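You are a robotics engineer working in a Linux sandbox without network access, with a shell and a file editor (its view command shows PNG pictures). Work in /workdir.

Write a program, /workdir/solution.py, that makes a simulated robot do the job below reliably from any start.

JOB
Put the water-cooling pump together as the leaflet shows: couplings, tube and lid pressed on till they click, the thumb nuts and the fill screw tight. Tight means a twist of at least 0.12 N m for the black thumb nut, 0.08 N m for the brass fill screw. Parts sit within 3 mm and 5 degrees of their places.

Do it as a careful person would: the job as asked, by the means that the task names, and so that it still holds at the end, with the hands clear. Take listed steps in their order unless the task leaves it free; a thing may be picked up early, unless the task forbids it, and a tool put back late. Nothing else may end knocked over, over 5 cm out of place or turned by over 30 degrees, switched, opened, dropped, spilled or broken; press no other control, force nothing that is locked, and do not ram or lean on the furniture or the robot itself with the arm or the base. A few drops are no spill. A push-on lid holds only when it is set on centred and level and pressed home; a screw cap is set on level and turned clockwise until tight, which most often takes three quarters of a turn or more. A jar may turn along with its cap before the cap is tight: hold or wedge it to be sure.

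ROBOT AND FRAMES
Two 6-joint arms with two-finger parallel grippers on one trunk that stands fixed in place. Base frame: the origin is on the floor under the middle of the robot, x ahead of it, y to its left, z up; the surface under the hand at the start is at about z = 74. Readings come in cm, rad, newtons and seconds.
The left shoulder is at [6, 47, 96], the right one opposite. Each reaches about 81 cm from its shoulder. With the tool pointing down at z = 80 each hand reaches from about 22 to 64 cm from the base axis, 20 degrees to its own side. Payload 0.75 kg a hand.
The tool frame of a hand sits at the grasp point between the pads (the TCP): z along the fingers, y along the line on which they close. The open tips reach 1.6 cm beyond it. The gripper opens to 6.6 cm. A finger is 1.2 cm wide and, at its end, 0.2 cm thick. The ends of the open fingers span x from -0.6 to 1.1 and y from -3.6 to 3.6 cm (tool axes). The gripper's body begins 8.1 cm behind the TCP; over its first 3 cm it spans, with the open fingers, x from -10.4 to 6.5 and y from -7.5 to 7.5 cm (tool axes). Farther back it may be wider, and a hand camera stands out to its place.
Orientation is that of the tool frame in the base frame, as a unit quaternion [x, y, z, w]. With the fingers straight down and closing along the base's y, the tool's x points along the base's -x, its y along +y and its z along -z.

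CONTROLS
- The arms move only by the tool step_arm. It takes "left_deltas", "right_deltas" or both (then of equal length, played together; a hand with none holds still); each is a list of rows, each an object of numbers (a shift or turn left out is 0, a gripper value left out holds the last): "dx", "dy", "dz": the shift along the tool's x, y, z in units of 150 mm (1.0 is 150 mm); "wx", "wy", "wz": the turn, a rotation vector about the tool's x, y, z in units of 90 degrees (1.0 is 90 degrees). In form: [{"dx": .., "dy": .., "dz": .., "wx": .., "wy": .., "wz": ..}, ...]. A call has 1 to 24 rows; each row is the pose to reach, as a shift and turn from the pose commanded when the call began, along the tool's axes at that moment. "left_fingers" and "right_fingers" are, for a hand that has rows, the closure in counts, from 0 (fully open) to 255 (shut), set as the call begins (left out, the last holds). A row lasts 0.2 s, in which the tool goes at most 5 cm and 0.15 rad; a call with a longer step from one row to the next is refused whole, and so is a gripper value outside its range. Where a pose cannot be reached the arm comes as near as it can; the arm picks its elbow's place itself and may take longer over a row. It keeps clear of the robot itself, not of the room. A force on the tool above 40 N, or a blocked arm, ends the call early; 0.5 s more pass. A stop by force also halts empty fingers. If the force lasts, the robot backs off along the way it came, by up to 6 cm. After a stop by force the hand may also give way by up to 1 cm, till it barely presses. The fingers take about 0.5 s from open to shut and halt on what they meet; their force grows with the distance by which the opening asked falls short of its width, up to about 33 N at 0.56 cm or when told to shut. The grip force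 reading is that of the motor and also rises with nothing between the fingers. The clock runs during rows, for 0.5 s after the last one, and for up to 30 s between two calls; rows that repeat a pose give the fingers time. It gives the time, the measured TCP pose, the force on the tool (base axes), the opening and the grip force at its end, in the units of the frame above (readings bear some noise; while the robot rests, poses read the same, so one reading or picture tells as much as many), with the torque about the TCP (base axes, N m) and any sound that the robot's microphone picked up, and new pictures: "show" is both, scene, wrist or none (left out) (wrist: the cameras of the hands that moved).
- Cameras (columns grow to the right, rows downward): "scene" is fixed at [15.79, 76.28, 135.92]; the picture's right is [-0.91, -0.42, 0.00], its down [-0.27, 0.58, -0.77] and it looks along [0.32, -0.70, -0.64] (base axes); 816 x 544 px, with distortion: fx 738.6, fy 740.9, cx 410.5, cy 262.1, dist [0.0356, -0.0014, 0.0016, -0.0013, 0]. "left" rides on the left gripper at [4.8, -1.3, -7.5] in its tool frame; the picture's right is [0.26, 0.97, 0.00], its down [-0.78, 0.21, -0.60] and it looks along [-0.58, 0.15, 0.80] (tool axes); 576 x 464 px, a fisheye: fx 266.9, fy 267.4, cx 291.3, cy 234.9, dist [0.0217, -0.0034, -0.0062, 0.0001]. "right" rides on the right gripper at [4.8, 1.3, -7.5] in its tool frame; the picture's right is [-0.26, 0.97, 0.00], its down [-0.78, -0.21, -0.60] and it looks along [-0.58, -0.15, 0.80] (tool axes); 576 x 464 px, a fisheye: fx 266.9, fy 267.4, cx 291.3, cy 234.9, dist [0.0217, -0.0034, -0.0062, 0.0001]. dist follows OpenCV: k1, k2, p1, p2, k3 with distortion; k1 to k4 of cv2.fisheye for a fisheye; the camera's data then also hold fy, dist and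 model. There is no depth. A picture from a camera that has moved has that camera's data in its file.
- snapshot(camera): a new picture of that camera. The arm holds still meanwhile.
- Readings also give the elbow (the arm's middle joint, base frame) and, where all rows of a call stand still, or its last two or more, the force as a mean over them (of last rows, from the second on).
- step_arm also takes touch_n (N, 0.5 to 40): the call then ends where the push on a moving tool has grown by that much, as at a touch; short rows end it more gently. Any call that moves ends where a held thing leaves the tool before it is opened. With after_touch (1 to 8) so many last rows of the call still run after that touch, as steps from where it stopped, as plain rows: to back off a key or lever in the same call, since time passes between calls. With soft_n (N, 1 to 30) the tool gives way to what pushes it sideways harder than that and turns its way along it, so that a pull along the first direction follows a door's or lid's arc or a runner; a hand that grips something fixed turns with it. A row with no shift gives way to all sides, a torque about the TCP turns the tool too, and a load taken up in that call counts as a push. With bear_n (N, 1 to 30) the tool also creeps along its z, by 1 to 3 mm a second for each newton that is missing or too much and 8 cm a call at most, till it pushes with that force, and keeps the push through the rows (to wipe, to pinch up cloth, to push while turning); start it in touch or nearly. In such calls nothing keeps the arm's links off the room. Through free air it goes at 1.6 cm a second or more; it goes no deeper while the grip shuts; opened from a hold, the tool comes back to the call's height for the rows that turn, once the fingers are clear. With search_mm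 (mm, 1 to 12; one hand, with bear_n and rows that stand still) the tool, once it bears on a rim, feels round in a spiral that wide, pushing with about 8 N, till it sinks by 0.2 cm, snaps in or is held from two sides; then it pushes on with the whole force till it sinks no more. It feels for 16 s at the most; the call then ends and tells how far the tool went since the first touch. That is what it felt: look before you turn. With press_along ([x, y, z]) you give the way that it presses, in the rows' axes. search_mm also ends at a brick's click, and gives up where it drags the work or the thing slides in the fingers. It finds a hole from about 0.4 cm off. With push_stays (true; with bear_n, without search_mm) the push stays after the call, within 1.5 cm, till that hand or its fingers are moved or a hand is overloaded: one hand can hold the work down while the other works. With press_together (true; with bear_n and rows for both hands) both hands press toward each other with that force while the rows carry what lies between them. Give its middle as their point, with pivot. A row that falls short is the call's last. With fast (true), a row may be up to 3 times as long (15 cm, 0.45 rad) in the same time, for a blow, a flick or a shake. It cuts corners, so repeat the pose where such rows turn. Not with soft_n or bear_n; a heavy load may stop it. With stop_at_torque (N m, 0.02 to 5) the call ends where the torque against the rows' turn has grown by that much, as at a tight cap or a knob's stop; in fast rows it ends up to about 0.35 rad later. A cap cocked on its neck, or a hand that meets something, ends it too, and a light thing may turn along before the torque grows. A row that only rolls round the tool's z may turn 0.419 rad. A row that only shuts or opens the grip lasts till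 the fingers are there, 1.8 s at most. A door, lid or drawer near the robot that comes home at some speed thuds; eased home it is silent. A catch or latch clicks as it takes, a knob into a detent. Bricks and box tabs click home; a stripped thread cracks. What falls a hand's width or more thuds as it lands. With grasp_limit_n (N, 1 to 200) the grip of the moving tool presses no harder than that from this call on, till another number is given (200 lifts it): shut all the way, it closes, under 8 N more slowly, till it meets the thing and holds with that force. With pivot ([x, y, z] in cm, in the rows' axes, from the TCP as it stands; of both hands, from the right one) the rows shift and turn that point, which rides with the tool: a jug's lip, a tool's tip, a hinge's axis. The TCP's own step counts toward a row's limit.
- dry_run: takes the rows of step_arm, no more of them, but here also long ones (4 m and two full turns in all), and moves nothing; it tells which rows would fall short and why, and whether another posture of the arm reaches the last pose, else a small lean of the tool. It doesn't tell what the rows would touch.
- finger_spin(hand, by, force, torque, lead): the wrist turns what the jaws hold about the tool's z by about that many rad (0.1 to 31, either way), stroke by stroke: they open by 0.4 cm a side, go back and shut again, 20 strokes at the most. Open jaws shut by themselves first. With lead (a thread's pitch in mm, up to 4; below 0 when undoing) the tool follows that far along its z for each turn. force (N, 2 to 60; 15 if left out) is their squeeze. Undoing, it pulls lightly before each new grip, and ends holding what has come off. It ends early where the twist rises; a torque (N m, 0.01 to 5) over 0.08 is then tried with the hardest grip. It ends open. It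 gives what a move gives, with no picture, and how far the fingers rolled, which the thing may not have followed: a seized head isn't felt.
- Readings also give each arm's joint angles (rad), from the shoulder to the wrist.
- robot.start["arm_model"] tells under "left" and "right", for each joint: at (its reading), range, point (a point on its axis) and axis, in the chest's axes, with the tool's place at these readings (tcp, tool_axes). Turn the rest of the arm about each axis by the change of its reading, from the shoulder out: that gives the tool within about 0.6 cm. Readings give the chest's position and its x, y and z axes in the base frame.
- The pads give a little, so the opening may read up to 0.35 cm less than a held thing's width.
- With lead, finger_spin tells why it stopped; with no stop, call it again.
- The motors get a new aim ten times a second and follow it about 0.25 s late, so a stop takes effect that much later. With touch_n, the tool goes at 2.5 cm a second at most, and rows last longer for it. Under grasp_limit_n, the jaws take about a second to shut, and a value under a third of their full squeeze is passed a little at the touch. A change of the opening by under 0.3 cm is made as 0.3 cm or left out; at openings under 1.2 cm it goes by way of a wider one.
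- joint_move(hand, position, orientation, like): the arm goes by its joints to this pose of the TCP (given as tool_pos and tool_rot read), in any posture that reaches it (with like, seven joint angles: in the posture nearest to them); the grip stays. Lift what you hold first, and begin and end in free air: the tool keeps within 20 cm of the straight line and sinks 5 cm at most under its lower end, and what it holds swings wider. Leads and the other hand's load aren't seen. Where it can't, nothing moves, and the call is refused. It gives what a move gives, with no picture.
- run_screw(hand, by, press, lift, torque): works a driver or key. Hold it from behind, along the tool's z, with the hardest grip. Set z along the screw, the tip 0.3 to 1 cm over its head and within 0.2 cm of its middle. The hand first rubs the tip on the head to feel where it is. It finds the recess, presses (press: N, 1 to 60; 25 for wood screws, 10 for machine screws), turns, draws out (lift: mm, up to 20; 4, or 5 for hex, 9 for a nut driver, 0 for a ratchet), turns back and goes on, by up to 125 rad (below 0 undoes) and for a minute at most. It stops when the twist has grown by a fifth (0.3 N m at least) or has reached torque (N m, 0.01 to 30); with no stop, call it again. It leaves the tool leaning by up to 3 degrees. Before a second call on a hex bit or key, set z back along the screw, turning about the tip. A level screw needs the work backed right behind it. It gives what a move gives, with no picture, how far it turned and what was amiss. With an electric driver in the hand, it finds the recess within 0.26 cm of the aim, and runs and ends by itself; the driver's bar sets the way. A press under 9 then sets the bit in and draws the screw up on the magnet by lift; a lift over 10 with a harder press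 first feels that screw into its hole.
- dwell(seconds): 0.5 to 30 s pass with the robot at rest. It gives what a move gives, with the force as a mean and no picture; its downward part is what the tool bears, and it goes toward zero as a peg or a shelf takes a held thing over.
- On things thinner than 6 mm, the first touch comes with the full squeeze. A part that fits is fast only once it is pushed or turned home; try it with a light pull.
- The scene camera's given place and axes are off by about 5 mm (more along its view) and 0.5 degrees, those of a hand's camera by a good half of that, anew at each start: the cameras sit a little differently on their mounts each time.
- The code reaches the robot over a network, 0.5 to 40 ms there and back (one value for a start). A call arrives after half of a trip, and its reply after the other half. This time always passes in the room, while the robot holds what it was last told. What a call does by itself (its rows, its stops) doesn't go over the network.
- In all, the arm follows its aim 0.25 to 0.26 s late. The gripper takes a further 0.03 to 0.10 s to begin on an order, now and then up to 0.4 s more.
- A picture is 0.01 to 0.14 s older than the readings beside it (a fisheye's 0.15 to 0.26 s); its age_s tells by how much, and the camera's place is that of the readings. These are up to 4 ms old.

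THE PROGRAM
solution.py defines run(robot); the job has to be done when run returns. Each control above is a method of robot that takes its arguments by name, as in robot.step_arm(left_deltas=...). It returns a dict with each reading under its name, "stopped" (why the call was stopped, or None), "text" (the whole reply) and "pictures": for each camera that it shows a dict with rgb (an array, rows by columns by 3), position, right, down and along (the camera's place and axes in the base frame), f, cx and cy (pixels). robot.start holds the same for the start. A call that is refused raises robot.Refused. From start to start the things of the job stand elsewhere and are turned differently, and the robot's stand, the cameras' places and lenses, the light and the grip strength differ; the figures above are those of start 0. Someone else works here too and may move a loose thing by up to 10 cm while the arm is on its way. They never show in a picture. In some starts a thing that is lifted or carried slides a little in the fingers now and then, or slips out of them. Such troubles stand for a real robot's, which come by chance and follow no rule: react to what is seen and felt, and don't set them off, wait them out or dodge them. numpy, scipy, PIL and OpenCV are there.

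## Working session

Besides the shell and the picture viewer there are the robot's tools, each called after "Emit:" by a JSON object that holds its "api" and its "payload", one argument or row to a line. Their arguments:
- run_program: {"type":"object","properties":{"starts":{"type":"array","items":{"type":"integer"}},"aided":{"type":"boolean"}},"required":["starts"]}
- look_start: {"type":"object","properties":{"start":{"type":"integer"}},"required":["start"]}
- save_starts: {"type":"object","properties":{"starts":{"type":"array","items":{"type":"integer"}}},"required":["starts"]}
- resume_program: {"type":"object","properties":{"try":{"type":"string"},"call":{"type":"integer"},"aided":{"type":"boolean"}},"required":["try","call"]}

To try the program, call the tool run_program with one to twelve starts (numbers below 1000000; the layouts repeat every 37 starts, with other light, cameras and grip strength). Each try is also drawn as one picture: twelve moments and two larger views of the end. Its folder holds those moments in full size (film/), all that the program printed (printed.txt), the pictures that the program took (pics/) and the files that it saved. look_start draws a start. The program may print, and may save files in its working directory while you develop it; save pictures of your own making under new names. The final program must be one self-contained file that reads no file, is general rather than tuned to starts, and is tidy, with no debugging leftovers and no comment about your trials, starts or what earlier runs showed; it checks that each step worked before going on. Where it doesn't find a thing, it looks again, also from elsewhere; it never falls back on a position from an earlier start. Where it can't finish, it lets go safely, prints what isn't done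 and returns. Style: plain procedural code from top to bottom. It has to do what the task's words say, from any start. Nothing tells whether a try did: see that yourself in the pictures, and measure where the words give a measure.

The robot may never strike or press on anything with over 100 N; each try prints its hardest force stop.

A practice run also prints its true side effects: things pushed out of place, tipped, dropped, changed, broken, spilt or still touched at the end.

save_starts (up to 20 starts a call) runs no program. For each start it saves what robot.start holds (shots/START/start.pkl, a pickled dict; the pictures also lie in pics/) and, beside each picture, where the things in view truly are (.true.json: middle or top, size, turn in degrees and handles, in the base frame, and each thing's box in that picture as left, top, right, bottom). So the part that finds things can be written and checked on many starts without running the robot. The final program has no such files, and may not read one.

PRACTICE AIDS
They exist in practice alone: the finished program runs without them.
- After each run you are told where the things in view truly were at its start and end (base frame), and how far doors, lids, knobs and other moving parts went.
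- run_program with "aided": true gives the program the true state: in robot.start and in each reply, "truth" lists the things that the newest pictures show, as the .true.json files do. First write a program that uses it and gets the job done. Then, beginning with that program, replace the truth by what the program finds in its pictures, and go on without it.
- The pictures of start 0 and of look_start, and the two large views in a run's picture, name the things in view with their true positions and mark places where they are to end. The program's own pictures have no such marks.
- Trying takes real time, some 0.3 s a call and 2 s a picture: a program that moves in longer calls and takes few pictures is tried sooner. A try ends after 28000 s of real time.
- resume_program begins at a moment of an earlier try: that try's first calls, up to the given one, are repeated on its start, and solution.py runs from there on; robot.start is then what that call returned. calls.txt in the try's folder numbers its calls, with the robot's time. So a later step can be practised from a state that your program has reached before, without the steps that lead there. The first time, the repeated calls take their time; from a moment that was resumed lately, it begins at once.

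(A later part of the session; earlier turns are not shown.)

Emit:
{"api": "run_program", "payload": {
  "starts": [1009,1013,1014,1015,1016,1017,1018,1019,1020,1021,1022,1023],
  "aided": false
}}

```text
start 1009: the program ran to its end; ended at 1938 s after 1194 calls; force stops 0; side effects: none; picture: runs/058_start1009/film.png
truly, at the start (base frame, cm): pump body middle [47.5, 9.1, 77.4], turned -92.0 degrees; orange impeller middle [28.9, -10.1, 75.1], turned -68.0 degrees; red seal ring middle [35.8, 30.7, 75.5], turned -78.0 degrees; white pump top middle [50.6, 33.8, 75.6], turned 117.0 degrees; blue strainer middle [36.4, -5.4, 76.8], turned -77.0 degrees; black thumb nut middle [30.4, -19.8, 74.7], turned -68.0 degrees; black thumb nut middle [39.5, -0.7, 74.7], turned -113.0 degrees; black thumb nut middle [52.5, -13.1, 74.7], turned 86.0 degrees; black thumb nut middle [31.2, -3.8, 74.7], turned -132.0 degrees; chrome hose coupling middle [36.4, 10.6, 74.9], turned 131.0 degrees; chrome hose coupling middle [32.7, 15.6, 74.9], turned -160.0 degrees; clear reservoir tube middle [63.7, -18.8, 76.3], turned -79.0 degrees; black reservoir lid middle [53.7, -22.1, 75.0], turned 51.0 degrees; brass fill screw middle [54.8, -4.6, 75.0], turned -42.0 degrees; seal holder middle [35.8, 30.7, 74.9], turned -78.0 degrees; fitting holder middle [41.6, -13.0, 74.7], turned -90.0 degrees
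truly, at the end (base frame, cm): pump body middle [32.2, 11.2, 77.4], turned -109.0 degrees; white pump top middle [32.2, 11.2, 79.6], turned -109.0 degrees; black thumb nut middle [36.0, 16.4, 80.9], turned 128.0 degrees; black thumb nut middle [32.0, 4.9, 80.9], turned 33.0 degrees; black thumb nut middle [28.4, 6.1, 80.9], turned -93.0 degrees; black thumb nut middle [32.4, 17.6, 80.9], turned 55.0 degrees; chrome hose coupling middle [32.6, 7.9, 81.2], turned -107.0 degrees; chrome hose coupling middle [29.8, 8.9, 81.2], turned -64.0 degrees; clear reservoir tube middle [32.8, 12.9, 84.7], turned 144.0 degrees; black reservoir lid middle [32.8, 12.9, 89.5], turned 90.0 degrees; brass fill screw middle [32.8, 12.9, 90.8], turned -176.0 degrees; key switch middle [39.7, -41.9, 75.5], turned -90.0 degrees; key switch middle [39.7, -45.5, 75.5], turned -90.0 degrees; key switch middle [39.7, -49.1, 75.5], turned -90.0 degrees; seal holder middle [35.8, 30.7, 74.9], turned -78.0 degrees; key switch middle [43.5, -41.9, 75.5], turned -90.0 degrees
The pump is assembled.

start 1013: the program ran to its end; ended at 2145 s after 1284 calls; force stops 0; side effects: none; picture: runs/058_start1013/film.png
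truly, at the start (base frame, cm): pump body middle [48.8, -2.6, 77.4], turned -178.0 degrees; orange impeller middle [43.2, 28.5, 75.1], turned -62.0 degrees; red seal ring middle [26.0, 18.1, 75.5], turned -69.0 degrees; white pump top middle [43.1, 12.1, 75.6], turned -41.0 degrees; blue strainer middle [24.6, -21.4, 76.8], turned 178.0 degrees; black thumb nut middle [32.7, -39.6, 74.7], turned -122.0 degrees; black thumb nut middle [25.2, 3.6, 74.7], turned 1.0 degrees; black thumb nut middle [31.7, -33.8, 74.7], turned -11.0 degrees; black thumb nut middle [35.1, -9.6, 74.7], turned -52.0 degrees; chrome hose coupling middle [27.3, -4.6, 74.9], turned 84.0 degrees; chrome hose coupling middle [44.9, -33.0, 74.9], turned -29.0 degrees; clear reservoir tube middle [24.1, -31.7, 76.3], turned 148.0 degrees; black reservoir lid middle [27.4, -15.2, 75.0], turned 142.0 degrees; brass fill screw middle [36.3, -4.2, 75.0], turned -106.0 degrees; seal holder middle [26.0, 18.1, 74.9], turned -69.0 degrees; fitting holder middle [36.6, -23.0, 74.7], turned -90.0 degrees
truly, at the end (base frame, cm): pump body middle [33.0, -3.8, 77.4], turned -150.0 degrees; white pump top middle [33.0, -3.8, 79.6], turned -150.0 degrees; blue strainer middle [34.6, -2.9, 83.0], turned -30.0 degrees; black thumb nut middle [26.8, -5.2, 80.9], turned 85.0 degrees; black thumb nut middle [39.2, -2.4, 80.9], turned 141.0 degrees; black thumb nut middle [37.3, 0.8, 80.9], turned -173.0 degrees; black thumb nut middle [28.7, -8.5, 80.9], turned 52.0 degrees; chrome hose coupling middle [31.2, -6.6, 81.1], turned 38.0 degrees; chrome hose coupling middle [29.7, -4.0, 81.1], turned -40.0 degrees; clear reservoir tube middle [34.6, -2.9, 84.7], turned 4.0 degrees; black reservoir lid middle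 [34.6, -2.9, 89.5], turned -33.0 degrees; brass fill screw middle [34.6, -2.9, 90.8], turned 91.0 degrees; key switch middle [34.7, -51.9, 75.5], turned -90.0 degrees; key switch middle [38.5, -51.9, 75.5], turned -90.0 degrees; key switch middle [34.7, -55.5, 75.5], turned -90.0 degrees; key switch middle [38.5, -55.5, 75.5], turned -90.0 degrees
lid: stopped in row 5 (right hand): the held thing left the tool; the commanded pose is now the measured one
The pump is assembled.

start 1014: the program ran to its end; ended at 2240 s after 1347 calls; force stops 0; side effects: none; picture: runs/058_start1014/film.png
truly, at the start (base frame, cm): pump body middle [49.3, -2.4, 77.4], turned 53.0 degrees; orange impeller middle [35.1, 29.6, 75.1], turned -27.0 degrees; red seal ring middle [40.9, 14.0, 75.5], turned -50.0 degrees; white pump top middle [58.4, 20.4, 75.6], turned -97.0 degrees; blue strainer middle [37.5, -13.3, 76.8], turned 73.0 degrees; black thumb nut middle [64.3, -28.7, 74.7], turned 153.0 degrees; black thumb nut middle [59.6, -35.2, 74.7], turned 51.0 degrees; black thumb nut middle [53.0, -19.3, 74.7], turned -146.0 degrees; black thumb nut middle [52.6, -37.1, 74.7], turned 75.0 degrees; chrome hose coupling middle [40.8, -26.2, 74.9], turned 133.0 degrees; chrome hose coupling middle [58.0, -30.5, 74.9], turned -77.0 degrees; clear reservoir tube middle [60.1, -19.7, 76.3], turned 28.0 degrees; black reservoir lid middle [42.3, -42.7, 75.0], turned -109.0 degrees; brass fill screw middle [43.9, -15.4, 75.0], turned -87.0 degrees; fitting holder middle [46.6, -28.0, 74.7], turned -90.0 degrees; seal holder middle [40.9, 14.0, 74.9], turned -50.0 degrees
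truly, at the end (base frame, cm): pump body middle [33.5, -7.2, 77.4], turned 103.0 degrees; white pump top middle [33.5, -7.2, 79.6], turned 103.0 degrees; blue strainer middle [33.9, -9.0, 83.0], turned 111.0 degrees; black thumb nut middle [33.1, -13.6, 80.9], turned -21.0 degrees; black thumb nut middle [34.0, -0.9, 80.9], turned -117.0 degrees; black thumb nut middle [30.3, -1.7, 80.9], turned 52.0 degrees; black thumb nut middle [36.8, -12.7, 80.9], turned -87.0 degrees; chrome hose coupling middle [31.4, -4.7, 81.2], turned 92.0 degrees; chrome hose coupling middle [34.3, -4.0, 81.1], turned 115.0 degrees; clear reservoir tube middle [33.9, -9.0, 84.7], turned -176.0 degrees; black reservoir lid middle [33.9, -9.0, 89.5], turned -62.0 degrees; brass fill screw middle [33.9, -9.0, 90.8], turned 127.0 degrees; key switch middle [44.7, -56.9, 75.5], turned -90.0 degrees; key switch middle [44.7, -60.5, 75.5], turned -90.0 degrees; key switch middle [48.5, -56.9, 75.5], turned -90.0 degrees; fitting holder middle [46.6, -28.0, 74.7], turned -90.0 degrees
ring: stopped in row 3 (right hand): the held thing left the tool; the commanded pose is now the measured one
The pump is assembled.

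start 1015: the program ran to its end; ended at 1853 s after 1125 calls; force stops 0; side effects: none; picture: runs/058_start1015/film.png
truly, at the start (base frame, cm): pump body middle [50.4, -0.5, 77.4], turned 25.0 degrees; orange impeller middle [58.4, 22.8, 75.1], turned -113.0 degrees; red seal ring middle [26.5, 20.8, 75.5], turned -87.0 degrees; white pump top middle [43.7, 17.1, 75.6], turned -166.0 degrees; blue strainer middle [23.9, -0.7, 76.8], turned -19.0 degrees; black thumb nut middle [26.0, -18.9, 74.7], turned -70.0 degrees; black thumb nut middle [48.3, -11.2, 74.7], turned -148.0 degrees; black thumb nut middle [24.0, -31.5, 74.7], turned -145.0 degrees; black thumb nut middle [29.2, -23.8, 74.7], turned 104.0 degrees; chrome hose coupling middle [45.0, -29.7, 74.9], turned -31.0 degrees; chrome hose coupling middle [33.7, -9.7, 74.9], turned -159.0 degrees; clear reservoir tube middle [33.2, 0.0, 76.3], turned 66.0 degrees; black reservoir lid middle [48.0, -18.2, 75.0], turned -178.0 degrees; brass fill screw middle [56.0, -29.2, 75.0], turned -162.0 degrees; seal holder middle [26.5, 20.8, 74.9], turned -87.0 degrees; fitting holder middle [36.6, -23.0, 74.7], turned -90.0 degrees
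truly, at the end (base frame, cm): pump body middle [31.2, -8.5, 77.4], turned 43.0 degrees; white pump top middle [31.3, -8.5, 79.6], turned 43.0 degrees; blue strainer middle [30.0, -9.7, 83.0], turned 12.0 degrees; black thumb nut middle [25.5, -11.3, 80.9], turned 100.0 degrees; black thumb nut middle [28.1, -14.1, 80.9], turned 1.0 degrees; black thumb nut middle [36.9, -5.7, 80.9], turned 47.0 degrees; black thumb nut middle [34.3, -2.9, 80.9], turned -65.0 degrees; chrome hose coupling middle [34.5, -7.5, 81.1], turned -37.0 degrees; chrome hose coupling middle [32.4, -5.3, 81.2], turned 120.0 degrees; clear reservoir tube middle [30.0, -9.7, 84.7], turned -25.0 degrees; black reservoir lid middle [30.0, -9.7, 89.5], turned -153.0 degrees; brass fill screw middle [30.0, -9.7, 90.8], turned 113.0 degrees; key switch middle [34.7, -51.9, 75.5], turned -90.0 degrees; key switch middle [38.5, -51.9, 75.5], turned -90.0 degrees; key switch middle [34.7, -55.5, 75.5], turned -90.0 degrees; key switch middle [38.5, -55.5, 75.5], turned -90.0 degrees
The pump is assembled.

start 1016: the program ran to its end; ended at 1774 s after 1100 calls; force stops 0; side effects: none; picture: runs/058_start1016/film.png
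truly, at the start (base frame, cm): pump body middle [29.6, -8.6, 77.4], turned 0.0 degrees; orange impeller middle [26.9, 5.8, 75.1], turned -77.0 degrees; red seal ring middle [31.0, 15.1, 75.5], turned -125.0 degrees; white pump top middle [49.9, 17.7, 75.6], turned 104.0 degrees; blue strainer middle [43.0, -22.3, 76.8], turned -129.0 degrees; black thumb nut middle [24.6, -35.9, 74.7], turned -118.0 degrees; black thumb nut middle [32.7, -17.8, 74.7], turned -71.0 degrees; black thumb nut middle [24.2, -18.7, 74.7], turned -118.0 degrees; black thumb nut middle [57.9, -34.5, 74.7], turned 152.0 degrees; chrome hose coupling middle [55.6, -12.0, 74.9], turned -168.0 degrees; chrome hose coupling middle [61.1, -39.7, 74.9], turned 9.0 degrees; clear reservoir tube middle [46.3, 0.1, 76.3], turned 102.0 degrees; black reservoir lid middle [57.2, -18.5, 75.0], turned -170.0 degrees; brass fill screw middle [29.0, -32.6, 75.0], turned -62.0 degrees; fitting holder middle [36.6, -33.0, 74.7], turned -90.0 degrees; seal holder middle [31.0, 15.1, 74.9], turned -125.0 degrees
truly, at the end (base frame, cm): pump body middle [31.3, -6.9, 77.4], turned -1.0 degrees; white pump top middle [31.3, -6.9, 79.6], turned -1.0 degrees; blue strainer middle [29.5, -6.8, 83.0], turned -143.0 degrees; black thumb nut middle [37.4, -8.9, 80.9], turned 122.0 degrees; black thumb nut middle [37.4, -5.1, 80.9], turned 96.0 degrees; black thumb nut middle [25.2, -4.9, 80.9], turned 86.0 degrees; black thumb nut middle [25.2, -8.7, 80.9], turned 29.0 degrees; chrome hose coupling middle [34.3, -5.4, 81.1], turned -89.0 degrees; chrome hose coupling middle [34.3, -8.4, 81.1], turned 132.0 degrees; clear reservoir tube middle [29.5, -6.9, 84.7], turned -170.0 degrees; black reservoir lid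 middle [29.5, -6.9, 89.5], turned -146.0 degrees; brass fill screw middle [29.5, -6.9, 90.8], turned -173.0 degrees; fitting holder middle [36.6, -33.0, 74.7], turned -90.0 degrees; key switch middle [34.7, -61.9, 75.5], turned -90.0 degrees; key switch middle [38.5, -61.9, 75.5], turned -90.0 degrees; key switch middle [34.7, -65.5, 75.5], turned -90.0 degrees
The pump is assembled.

start 1017: the program ran to its end; ended at 2007 s after 1218 calls; force stops 0; side effects: none; picture: runs/058_start1017/film.png
truly, at the start (base frame, cm): pump body middle [42.7, -19.7, 77.4], turned -95.0 degrees; orange impeller middle [23.2, 4.2, 75.1], turned 28.0 degrees; red seal ring middle [22.5, 23.4, 75.5], turned -94.0 degrees; white pump top middle [36.7, 17.5, 75.6], turned 101.0 degrees; blue strainer middle [35.1, -12.3, 76.8], turned -54.0 degrees; black thumb nut middle [19.8, -36.5, 74.7], turned -116.0 degrees; black thumb nut middle [26.2, -9.2, 74.7], turned 127.0 degrees; black thumb nut middle [25.7, -35.8, 74.7], turned -73.0 degrees; black thumb nut middle [24.0, -22.1, 74.7], turned -122.0 degrees; chrome hose coupling middle [22.8, -28.0, 74.9], turned -132.0 degrees; chrome hose coupling middle [27.4, -40.7, 74.9], turned -122.0 degrees; clear reservoir tube middle [49.4, 4.6, 76.3], turned 159.0 degrees; black reservoir lid middle [36.4, 3.7, 75.0], turned 151.0 degrees; brass fill screw middle [52.4, -19.0, 75.0], turned 69.0 degrees; fitting holder middle [31.6, -28.0, 74.7], turned -90.0 degrees; seal holder middle [22.5, 23.4, 74.9], turned -94.0 degrees
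truly, at the end (base frame, cm): pump body middle [30.8, -6.8, 77.4], turned -48.0 degrees; white pump top middle [30.8, -6.8, 79.6], turned -48.0 degrees; blue strainer middle [29.6, -5.5, 83.0], turned -143.0 degrees; black thumb nut middle [33.5, -12.6, 80.9], turned 68.0 degrees; black thumb nut middle [28.1, -1.1, 80.9], turned -23.0 degrees; black thumb nut middle [25.3, -3.6, 80.9], turned 120.0 degrees; black thumb nut middle [36.3, -10.1, 80.9], turned 82.0 degrees; chrome hose coupling middle [31.7, -10.0, 81.1], turned 115.0 degrees; chrome hose coupling middle [33.9, -8.0, 81.1], turned 154.0 degrees; clear reservoir tube middle [29.6, -5.5, 84.7], turned 21.0 degrees; black reservoir lid middle [29.6, -5.5, 89.5], turned 95.0 degrees; brass fill screw middle [29.6, -5.5, 90.8], turned -41.0 degrees; key switch middle [29.7, -56.9, 75.5], turned -90.0 degrees; key switch middle [33.5, -56.9, 75.5], turned -90.0 degrees; fitting holder middle [31.6, -28.0, 74.7], turned -90.0 degrees; key switch middle [29.7, -60.5, 75.5], turned -90.0 degrees
tube: the tube is not where it was
The pump is assembled.

start 1018: the program ran to its end; ended at 2065 s after 1226 calls; force stops 0; side effects: none; picture: runs/058_start1018/film.png
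truly, at the start (base frame, cm): pump body middle [38.9, -2.8, 77.4], turned -115.0 degrees; orange impeller middle [55.5, -15.6, 75.1], turned -179.0 degrees; red seal ring middle [38.8, 14.0, 75.5], turned -95.0 degrees; white pump top middle [60.2, 13.8, 75.6], turned -7.0 degrees; blue strainer middle [48.9, -2.1, 76.8], turned 177.0 degrees; black thumb nut middle [27.5, 6.3, 74.7], turned 164.0 degrees; black thumb nut middle [29.0, -37.3, 74.7], turned -135.0 degrees; black thumb nut middle [28.9, -9.6, 74.7], turned 166.0 degrees; black thumb nut middle [48.4, -35.1, 74.7], turned 107.0 degrees; chrome hose coupling middle [51.6, -28.8, 74.9], turned -104.0 degrees; chrome hose coupling middle [29.8, -42.5, 74.9], turned 66.0 degrees; clear reservoir tube middle [62.3, -24.1, 76.3], turned -121.0 degrees; black reservoir lid middle [56.2, -5.6, 75.0], turned 168.0 degrees; brass fill screw middle [56.9, -33.3, 75.0], turned 55.0 degrees; fitting holder middle [41.6, -28.0, 74.7], turned -90.0 degrees; seal holder middle [38.8, 14.0, 74.9], turned -95.0 degrees
truly, at the end (base frame, cm): pump body middle [31.8, -4.6, 77.4], turned -66.0 degrees; white pump top middle [31.8, -4.5, 79.6], turned -66.0 degrees; blue strainer middle [31.0, -2.9, 83.0], turned 162.0 degrees; black thumb nut middle [27.6, 0.2, 80.9], turned 11.0 degrees; black thumb nut middle [31.1, 1.8, 80.9], turned 74.0 degrees; black thumb nut middle [35.9, -9.4, 80.9], turned -5.0 degrees; black thumb nut middle [32.5, -10.9, 80.9], turned -44.0 degrees; chrome hose coupling middle [34.3, -6.7, 81.2], turned -19.0 degrees; chrome hose coupling middle [31.6, -7.9, 81.1], turned -66.0 degrees; clear reservoir tube middle [31.0, -2.9, 84.7], turned 21.0 degrees; black reservoir lid middle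 [31.0, -2.9, 89.5], turned 6.0 degrees; brass fill screw middle [31.0, -2.9, 90.8], turned -59.0 degrees; key switch middle [39.7, -56.9, 75.5], turned -90.0 degrees; key switch middle [43.5, -56.9, 75.5], turned -90.0 degrees; key switch middle [39.7, -60.5, 75.5], turned -90.0 degrees; fitting holder middle [41.6, -28.0, 74.7], turned -90.0 degrees
ring: the ring does not sit right
The pump is assembled.

start 1019: the program ran to its end; ended at 2055 s after 1236 calls; force stops 0; side effects: none; picture: runs/058_start1019/film.png
truly, at the start (base frame, cm): pump body middle [43.9, 14.7, 77.4], turned -70.0 degrees; orange impeller middle [24.2, 15.3, 75.1], turned 40.0 degrees; red seal ring middle [38.5, 31.2, 75.5], turned -77.0 degrees; white pump top middle [52.4, 36.9, 75.6], turned -173.0 degrees; blue strainer middle [45.3, -25.0, 76.8], turned 149.0 degrees; black thumb nut middle [47.1, -1.5, 74.7], turned 172.0 degrees; black thumb nut middle [34.5, 7.6, 74.7], turned -80.0 degrees; black thumb nut middle [42.9, -17.5, 74.7], turned -39.0 degrees; black thumb nut middle [34.1, 11.9, 74.7], turned 135.0 degrees; chrome hose coupling middle [27.1, 7.6, 74.9], turned 91.0 degrees; chrome hose coupling middle [48.1, -12.1, 74.9], turned 88.0 degrees; clear reservoir tube middle [22.0, -22.2, 76.3], turned 179.0 degrees; black reservoir lid middle [61.3, -11.2, 75.0], turned 85.0 degrees; brass fill screw middle [23.3, -3.7, 75.0], turned -47.0 degrees; fitting holder middle [36.6, -13.0, 74.7], turned -90.0 degrees; seal holder middle [38.5, 31.2, 74.9], turned -77.0 degrees
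truly, at the end (base frame, cm): pump body middle [42.1, 15.9, 77.4], turned -65.0 degrees; white pump top middle [42.1, 15.9, 79.6], turned -65.0 degrees; blue strainer middle [41.3, 17.5, 83.0], turned -168.0 degrees; black thumb nut middle [42.9, 9.6, 80.9], turned -44.0 degrees; black thumb nut middle [37.7, 20.6, 80.9], turned 113.0 degrees; black thumb nut middle [46.4, 11.2, 80.9], turned 159.0 degrees; black thumb nut middle [41.2, 22.2, 80.9], turned -19.0 degrees; chrome hose coupling middle [42.0, 12.6, 81.2], turned -54.0 degrees; clear reservoir tube middle [41.3, 17.5, 84.7], turned -176.0 degrees; black reservoir lid middle [41.3, 17.5, 89.5], turned 179.0 degrees; brass fill screw middle [41.3, 17.5, 90.8], turned 121.0 degrees; key switch middle [34.7, -41.9, 75.5], turned -90.0 degrees; key switch middle [34.7, -45.5, 75.5], turned -90.0 degrees; key switch middle [34.7, -49.1, 75.5], turned -90.0 degrees; key switch middle [38.5, -41.9, 75.5], turned -90.0 degrees; key switch middle [38.5, -45.5, 75.5], turned -90.0 degrees
The pump is assembled.

start 1020: the program ran to its end; ended at 2031 s after 1241 calls; force stops 0; side effects: none; picture: runs/058_start1020/film.png
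truly, at the start (base frame, cm): pump body middle [43.5, 32.8, 77.4], turned 43.0 degrees; orange impeller middle [29.8, 19.5, 75.1], turned -84.0 degrees; red seal ring middle [22.2, 24.3, 75.5], turned -77.0 degrees; white pump top middle [24.2, 4.2, 75.6], turned -89.0 degrees; blue strainer middle [36.7, 14.3, 76.8], turned 76.0 degrees; black thumb nut middle [37.3, 0.9, 74.7], turned -127.0 degrees; black thumb nut middle [24.1, 32.4, 74.7], turned 86.0 degrees; black thumb nut middle [18.9, -9.5, 74.7], turned -95.0 degrees; black thumb nut middle [20.9, -17.1, 74.7], turned -139.0 degrees; chrome hose coupling middle [50.2, -22.6, 74.9], turned -78.0 degrees; chrome hose coupling middle [36.9, -12.9, 74.9], turned 160.0 degrees; clear reservoir tube middle [48.9, 5.9, 76.3], turned 137.0 degrees; black reservoir lid middle [41.0, -6.7, 75.0], turned 15.0 degrees; brass fill screw middle [30.0, -29.6, 75.0], turned -171.0 degrees; fitting holder middle [31.6, -13.0, 74.7], turned -90.0 degrees; seal holder middle [22.2, 24.3, 74.9], turned -77.0 degrees
truly, at the end (base frame, cm): pump body middle [41.1, 34.2, 77.4], turned 42.0 degrees; white pump top middle [41.1, 34.1, 79.6], turned 42.0 degrees; blue strainer middle [39.8, 32.9, 83.0], turned 150.0 degrees; black thumb nut middle [44.3, 39.7, 80.9], turned 77.0 degrees; black thumb nut middle [46.9, 36.9, 80.9], turned -117.0 degrees; black thumb nut middle [35.3, 31.4, 80.9], turned 12.0 degrees; black thumb nut middle [37.9, 28.6, 80.9], turned -5.0 degrees; clear reservoir tube middle [39.8, 32.9, 84.7], turned 149.0 degrees; black reservoir lid middle [39.8, 32.9, 89.5], turned 71.0 degrees; brass fill screw middle [39.8, 32.9, 90.8], turned 116.0 degrees; key switch middle [29.7, -41.9, 75.5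], turned -90.0 degrees; key switch middle [29.7, -45.5, 75.5], turned -90.0 degrees; key switch middle [33.5, -41.9, 75.5], turned -90.0 degrees; key switch middle [29.7, -49.1, 75.5], turned -90.0 degrees; key switch middle [33.5, -45.5, 75.5], turned -90.0 degrees; key switch middle [33.5, -49.1, 75.5], turned -90.0 degrees
nut 4: a pose is out of reach
coupling 2: a pose is out of reach
The pump is assembled.

start 1021: the program ran to its end; ended at 1956 s after 1179 calls; force stops 0; side effects: none; picture: runs/058_start1021/film.png
truly, at the start (base frame, cm): pump body middle [46.2, 0.9, 77.4], turned 162.0 degrees; orange impeller middle [27.7, -7.1, 75.1], turned -21.0 degrees; red seal ring middle [33.2, 29.8, 75.5], turned -90.0 degrees; white pump top middle [38.9, 14.2, 75.6], turned 7.0 degrees; blue strainer middle [46.3, -34.9, 76.8], turned 33.0 degrees; black thumb nut middle [32.6, -10.9, 74.7], turned -103.0 degrees; black thumb nut middle [30.1, -33.8, 74.7], turned 126.0 degrees; black thumb nut middle [25.5, -12.3, 74.7], turned -116.0 degrees; black thumb nut middle [44.8, -27.6, 74.7], turned -165.0 degrees; chrome hose coupling middle [29.4, 6.8, 74.9], turned 144.0 degrees; chrome hose coupling middle [42.5, -22.9, 74.9], turned -148.0 degrees; clear reservoir tube middle [56.3, -38.0, 76.3], turned -45.0 degrees; black reservoir lid middle [50.6, -14.2, 75.0], turned -153.0 degrees; brass fill screw middle [24.4, -28.0, 75.0], turned 119.0 degrees; fitting holder middle [36.6, -23.0, 74.7], turned -90.0 degrees; seal holder middle [33.2, 29.8, 74.9], turned -90.0 degrees
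truly, at the end (base frame, cm): pump body middle [32.3, -5.3, 77.4], turned 145.0 degrees; white pump top middle [32.4, -5.4, 79.6], turned 145.0 degrees; blue strainer middle [33.8, -6.4, 83.0], turned 150.0 degrees; black thumb nut middle [26.2, -3.4, 80.9], turned 50.0 degrees; black thumb nut middle [38.4, -7.3, 80.9], turned -23.0 degrees; black thumb nut middle [36.3, -10.4, 80.9], turned 24.0 degrees; black thumb nut middle [28.4, -0.3, 80.9], turned 19.0 degrees; chrome hose coupling middle [29.0, -4.9, 81.2], turned 84.0 degrees; chrome hose coupling middle [30.7, -2.5, 81.1], turned 1.0 degrees; clear reservoir tube middle [33.8, -6.4, 84.7], turned -150.0 degrees; black reservoir lid middle [33.8, -6.4, 89.5], turned -128.0 degrees; brass fill screw middle [33.8, -6.4, 90.8], turned 6.0 degrees; key switch middle [34.7, -51.9, 75.5], turned -90.0 degrees; key switch middle [38.5, -51.9, 75.5], turned -90.0 degrees; key switch middle [34.7, -55.5, 75.5], turned -90.0 degrees; seal holder middle [33.2, 29.8, 74.9], turned -90.0 degrees
The pump is assembled.

start 1022: the program ran to its end; ended at 2370 s after 1447 calls; force stops 0; side effects: none; picture: runs/058_start1022/film.png
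truly, at the start (base frame, cm): pump body middle [50.2, -6.9, 77.4], turned -4.0 degrees; orange impeller middle [32.8, -18.2, 75.1], turned 174.0 degrees; red seal ring middle [30.2, 14.3, 75.5], turned -83.0 degrees; white pump top middle [45.0, 19.4, 75.6], turned 89.0 degrees; blue strainer middle [61.0, -24.4, 76.8], turned 107.0 degrees; black thumb nut middle [42.3, 4.0, 74.7], turned -141.0 degrees; black thumb nut middle [35.9, -3.5, 74.7], turned 179.0 degrees; black thumb nut middle [27.9, -24.8, 74.7], turned 34.0 degrees; black thumb nut middle [27.4, -6.4, 74.7], turned 114.0 degrees; chrome hose coupling middle [50.4, -20.0, 74.9], turned -49.0 degrees; chrome hose coupling middle [37.9, 10.3, 74.9], turned 57.0 degrees; clear reservoir tube middle [29.4, -38.2, 76.3], turned -89.0 degrees; black reservoir lid middle [53.8, -29.7, 75.0], turned -85.0 degrees; brass fill screw middle [50.7, -39.7, 75.0], turned 102.0 degrees; fitting holder middle [41.6, -28.0, 74.7], turned -90.0 degrees; seal holder middle [30.2, 14.3, 74.9], turned -83.0 degrees
truly, at the end (base frame, cm): pump body middle [31.7, -6.6, 77.4], turned -68.0 degrees; white pump top middle [31.8, -6.5, 79.6], turned -68.0 degrees; blue strainer middle [31.1, -4.9, 83.0], turned -129.0 degrees; black thumb nut middle [35.8, -11.5, 80.9], turned 25.0 degrees; black thumb nut middle [27.7, -1.6, 80.9], turned 64.0 degrees; black thumb nut middle [32.3, -12.9, 80.9], turned -152.0 degrees; black thumb nut middle [31.2, -0.2, 80.9], turned -107.0 degrees; chrome hose coupling middle [31.5, -9.9, 81.2], turned -74.0 degrees; chrome hose coupling middle [34.3, -8.7, 81.1], turned 130.0 degrees; clear reservoir tube middle [31.1, -4.8, 84.7], turned 41.0 degrees; black reservoir lid middle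 [31.1, -4.8, 89.5], turned 164.0 degrees; brass fill screw middle [31.1, -4.8, 90.8], turned 12.0 degrees; key switch middle [39.7, -56.9, 75.5], turned -90.0 degrees; key switch middle [43.5, -56.9, 75.5], turned -90.0 degrees; key switch middle [39.7, -60.5, 75.5], turned -90.0 degrees; fitting holder middle [41.6, -28.0, 74.7], turned -90.0 degrees
top: the top does not go in
top: the top does not go in
The pump is assembled.

start 1023: the program ran to its end; ended at 2108 s after 1267 calls; force stops 0; side effects: none; picture: runs/058_start1023/film.png
truly, at the start (base frame, cm): pump body middle [41.5, 14.1, 77.4], turned -98.0 degrees; orange impeller middle [51.9, 1.5, 75.1], turned -88.0 degrees; red seal ring middle [37.5, 35.8, 75.5], turned -78.0 degrees; white pump top middle [52.7, 29.5, 75.6], turned -90.0 degrees; blue strainer middle [27.4, 19.9, 76.8], turned 141.0 degrees; black thumb nut middle [51.6, -7.3, 74.7], turned 130.0 degrees; black thumb nut middle [42.7, -20.3, 74.7], turned -132.0 degrees; black thumb nut middle [27.7, -19.5, 74.7], turned 73.0 degrees; black thumb nut middle [44.5, -12.9, 74.7], turned 178.0 degrees; chrome hose coupling middle [43.3, 0.9, 74.9], turned 147.0 degrees; chrome hose coupling middle [52.6, 15.3, 74.9], turned 150.0 degrees; clear reservoir tube middle [33.4, -28.4, 76.3], turned 75.0 degrees; black reservoir lid middle [49.0, -22.4, 75.0], turned -61.0 degrees; brass fill screw middle [27.8, 6.6, 75.0], turned -55.0 degrees; fitting holder middle [36.6, -13.0, 74.7], turned -90.0 degrees; seal holder middle [37.5, 35.8, 74.9], turned -78.0 degrees
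truly, at the end (base frame, cm): pump body middle [38.6, 14.8, 77.4], turned -107.0 degrees; white pump top middle [38.5, 14.9, 79.6], turned -107.0 degrees; blue strainer middle [39.1, 16.6, 83.0], turned 90.0 degrees; black thumb nut middle [35.0, 9.6, 80.9], turned -21.0 degrees; black thumb nut middle [38.6, 8.5, 80.9], turned -2.0 degrees; black thumb nut middle [42.1, 20.1, 80.9], turned -165.0 degrees; black thumb nut middle [38.5, 21.2, 80.9], turned -30.0 degrees; chrome hose coupling middle [36.2, 12.5, 81.2], turned -137.0 degrees; chrome hose coupling middle [39.1, 11.6, 81.2], turned -130.0 degrees; clear reservoir tube middle [39.1, 16.6, 84.7], turned -164.0 degrees; black reservoir lid middle [39.1, 16.6, 89.5], turned -82.0 degrees; brass fill screw middle [39.1, 16.6, 90.8], turned -176.0 degrees; key switch middle [34.7, -41.9, 75.5], turned -90.0 degrees; key switch middle [34.7, -45.5, 75.5], turned -90.0 degrees; key switch middle [34.7, -49.1, 75.5], turned -90.0 degrees; key switch middle [38.5, -41.9, 75.5], turned -90.0 degrees
tube: the tube is not where it was
The pump is assembled.
```

```bash
cd /workdir && cmp solution.py final_v12.py && echo same && ls runs | tail -14 && ls runs/058_start1020 runs/058_start1020/film && for s in 1009 1013 1014 1015 1016 1017 1018 1019 1020 1021 1022 1023; do echo "== $s"; cat runs/058_start$s/printed.txt; done
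```

```text
same
056_start1011
056_start1012
058_start1009
058_start1013
058_start1014
058_start1015
058_start1016
058_start1017
058_start1018
058_start1019
058_start1020
058_start1021
058_start1022
058_start1023
runs/058_start1020:
calls.txt
film
film.png
pics
printed.txt
solution.py

runs/058_start1020/film:
00_0s.png
01_49s.png
02_98s.png
03_190s.png
04_296s.png
05_456s.png
06_737s.png
07_910s.png
08_1123s.png
09_1384s.png
10_1708s.png
11_2031s.png
== 1009
The pump is assembled.
== 1013
lid: stopped in row 5 (right hand): the held thing left the tool; the commanded pose is now the measured one
The pump is assembled.
== 1014
ring: stopped in row 3 (right hand): the held thing left the tool; the commanded pose is now the measured one
The pump is assembled.
== 1015
The pump is assembled.
== 1016
The pump is assembled.
== 1017
tube: the tube is not where it was
The pump is assembled.
== 1018
ring: the ring does not sit right
The pump is assembled.
== 1019
The pump is assembled.
== 1020
nut 4: a pose is out of reach
coupling 2: a pose is out of reach
The pump is assembled.
== 1021
The pump is assembled.
== 1022
top: the top does not go in
top: the top does not go in
The pump is assembled.
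== 1023
tube: the tube is not where it was
The pump is assembled.
```

View /workdir/runs/058_start1020/film.png

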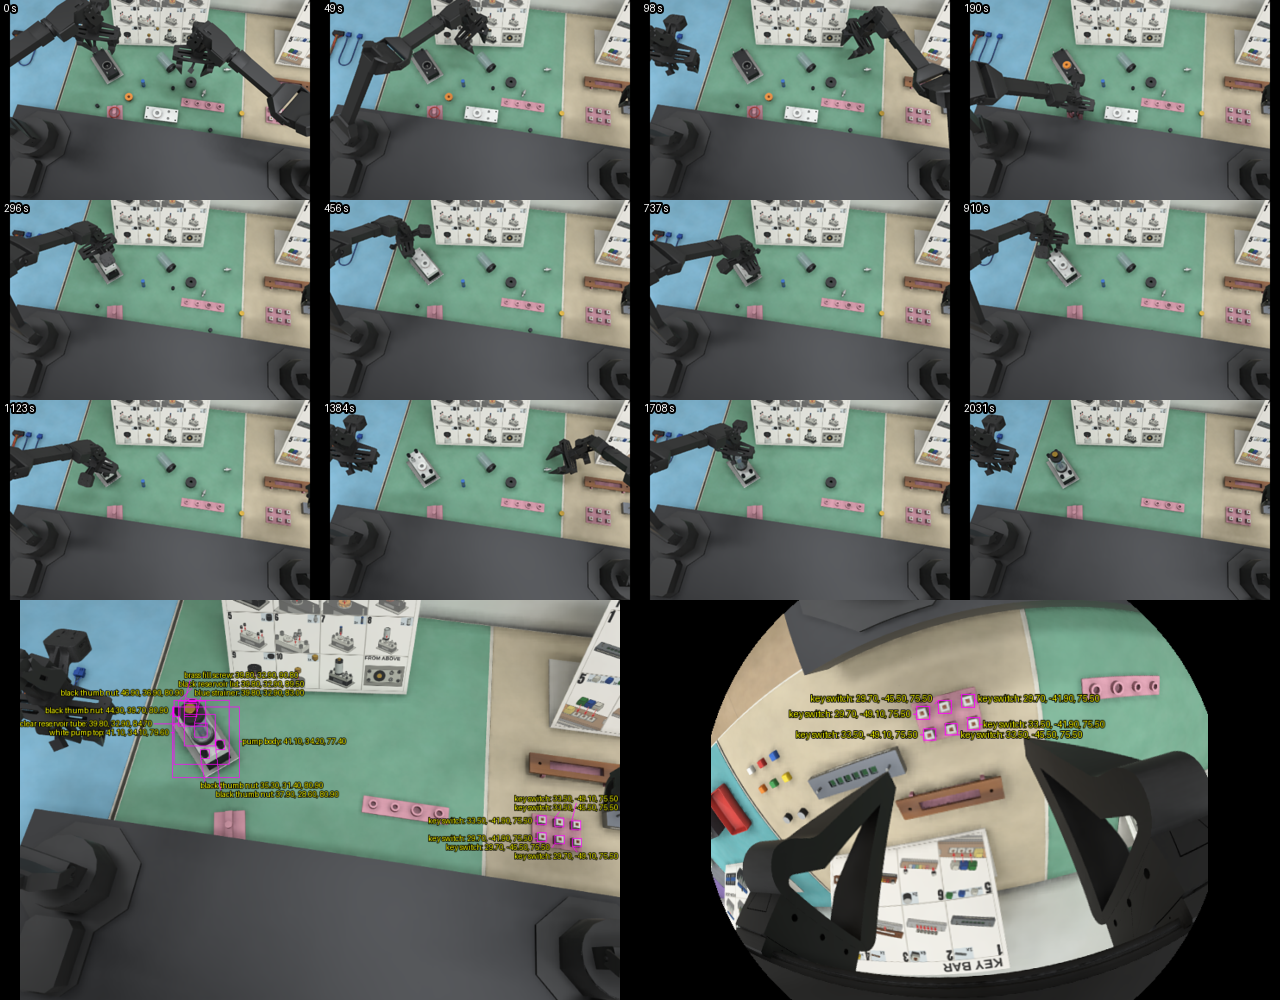

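View /workdir/runs/058_start1019/film.png

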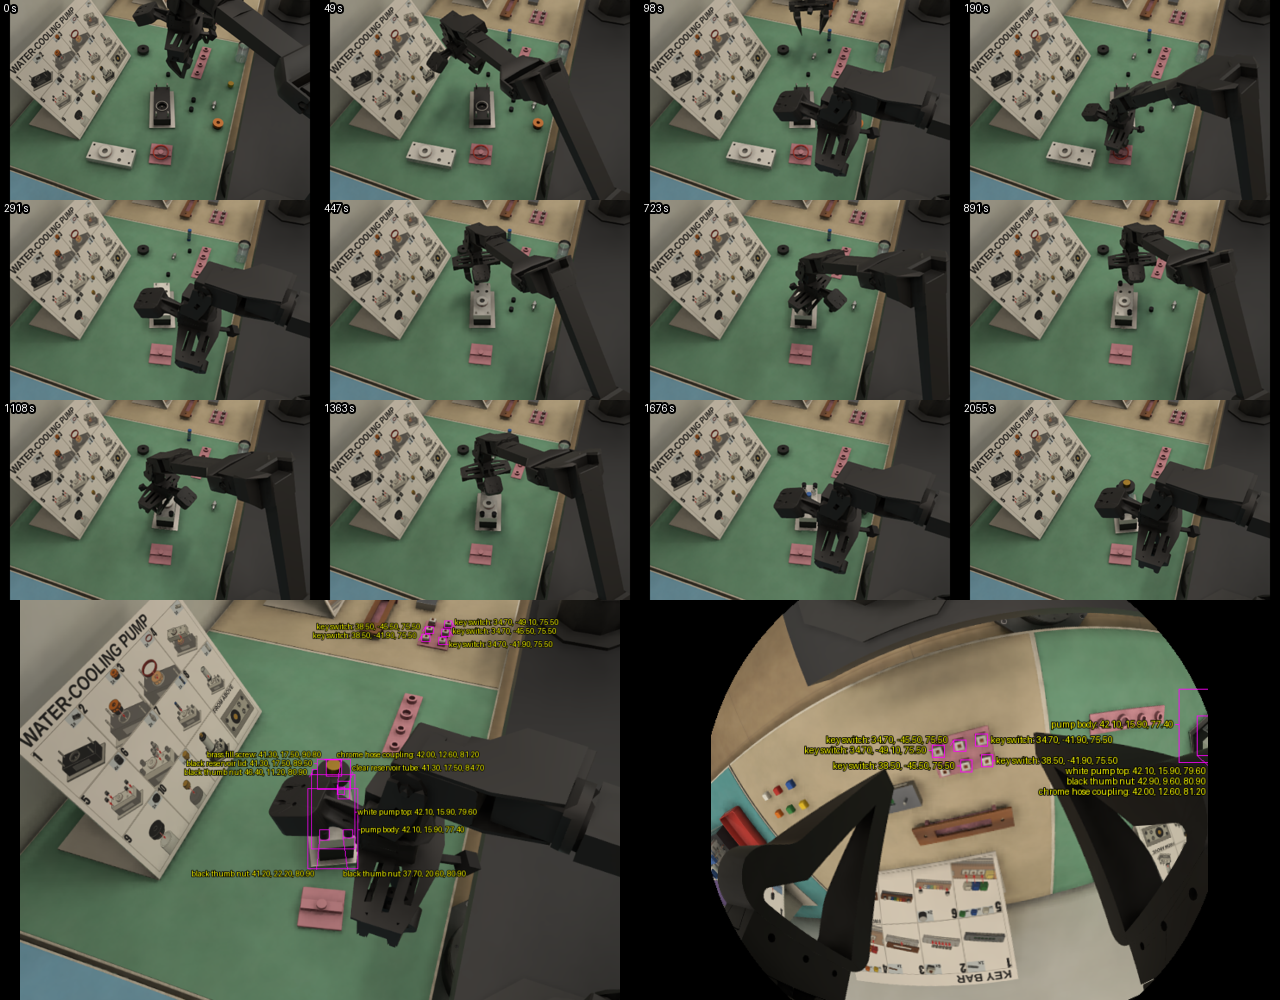

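```bash
cd /workdir; cat sheet.py; for s in 1009 1019 1020 1022; do ls runs/058_start$s/pics | grep png | tail -8; echo; done
```

```text
import sys,glob,os,cv2,numpy as np
run,a,b=sys.argv[1],int(sys.argv[2]),int(sys.argv[3]);cols=int(sys.argv[4]) if len(sys.argv)>4 else 4
F=[f for f in sorted(glob.glob(f'runs/{run}/pics/*.png'),key=lambda f:int(os.path.basename(f).split('_')[0])) if a<=int(os.path.basename(f).split('_')[0])<=b and 'scene' not in f]
ims=[]
for f in F:
    im=(255*(cv2.imread(f)[:300,88:488]/255.)**.75).astype(np.uint8);cv2.putText(im,os.path.basename(f)[:-4],(5,15),0,.5,(0,255,255),1);ims.append(im)
while len(ims)%cols: ims.append(ims[0]*0)
cv2.imwrite('v/a.png',np.vstack([np.hstack(ims[i:i+cols]) for i in range(0,len(ims),cols)]))
952_left.png
962_left.png
967_left.png
971_left.png
974_left.png
982_left.png
989_right.png
997_right.png

941_left.png
945_left.png
947_left.png
971_right.png
978_right.png
981_right.png
991_right.png
999_left.png

945_left.png
948_left.png
952_left.png
956_left.png
982_left.png
989_left.png
994_left.png
998_left.png

935_right.png
949_right.png
957_right.png
963_right.png
967_right.png
975_right.png
983_right.png
992_right.png
```

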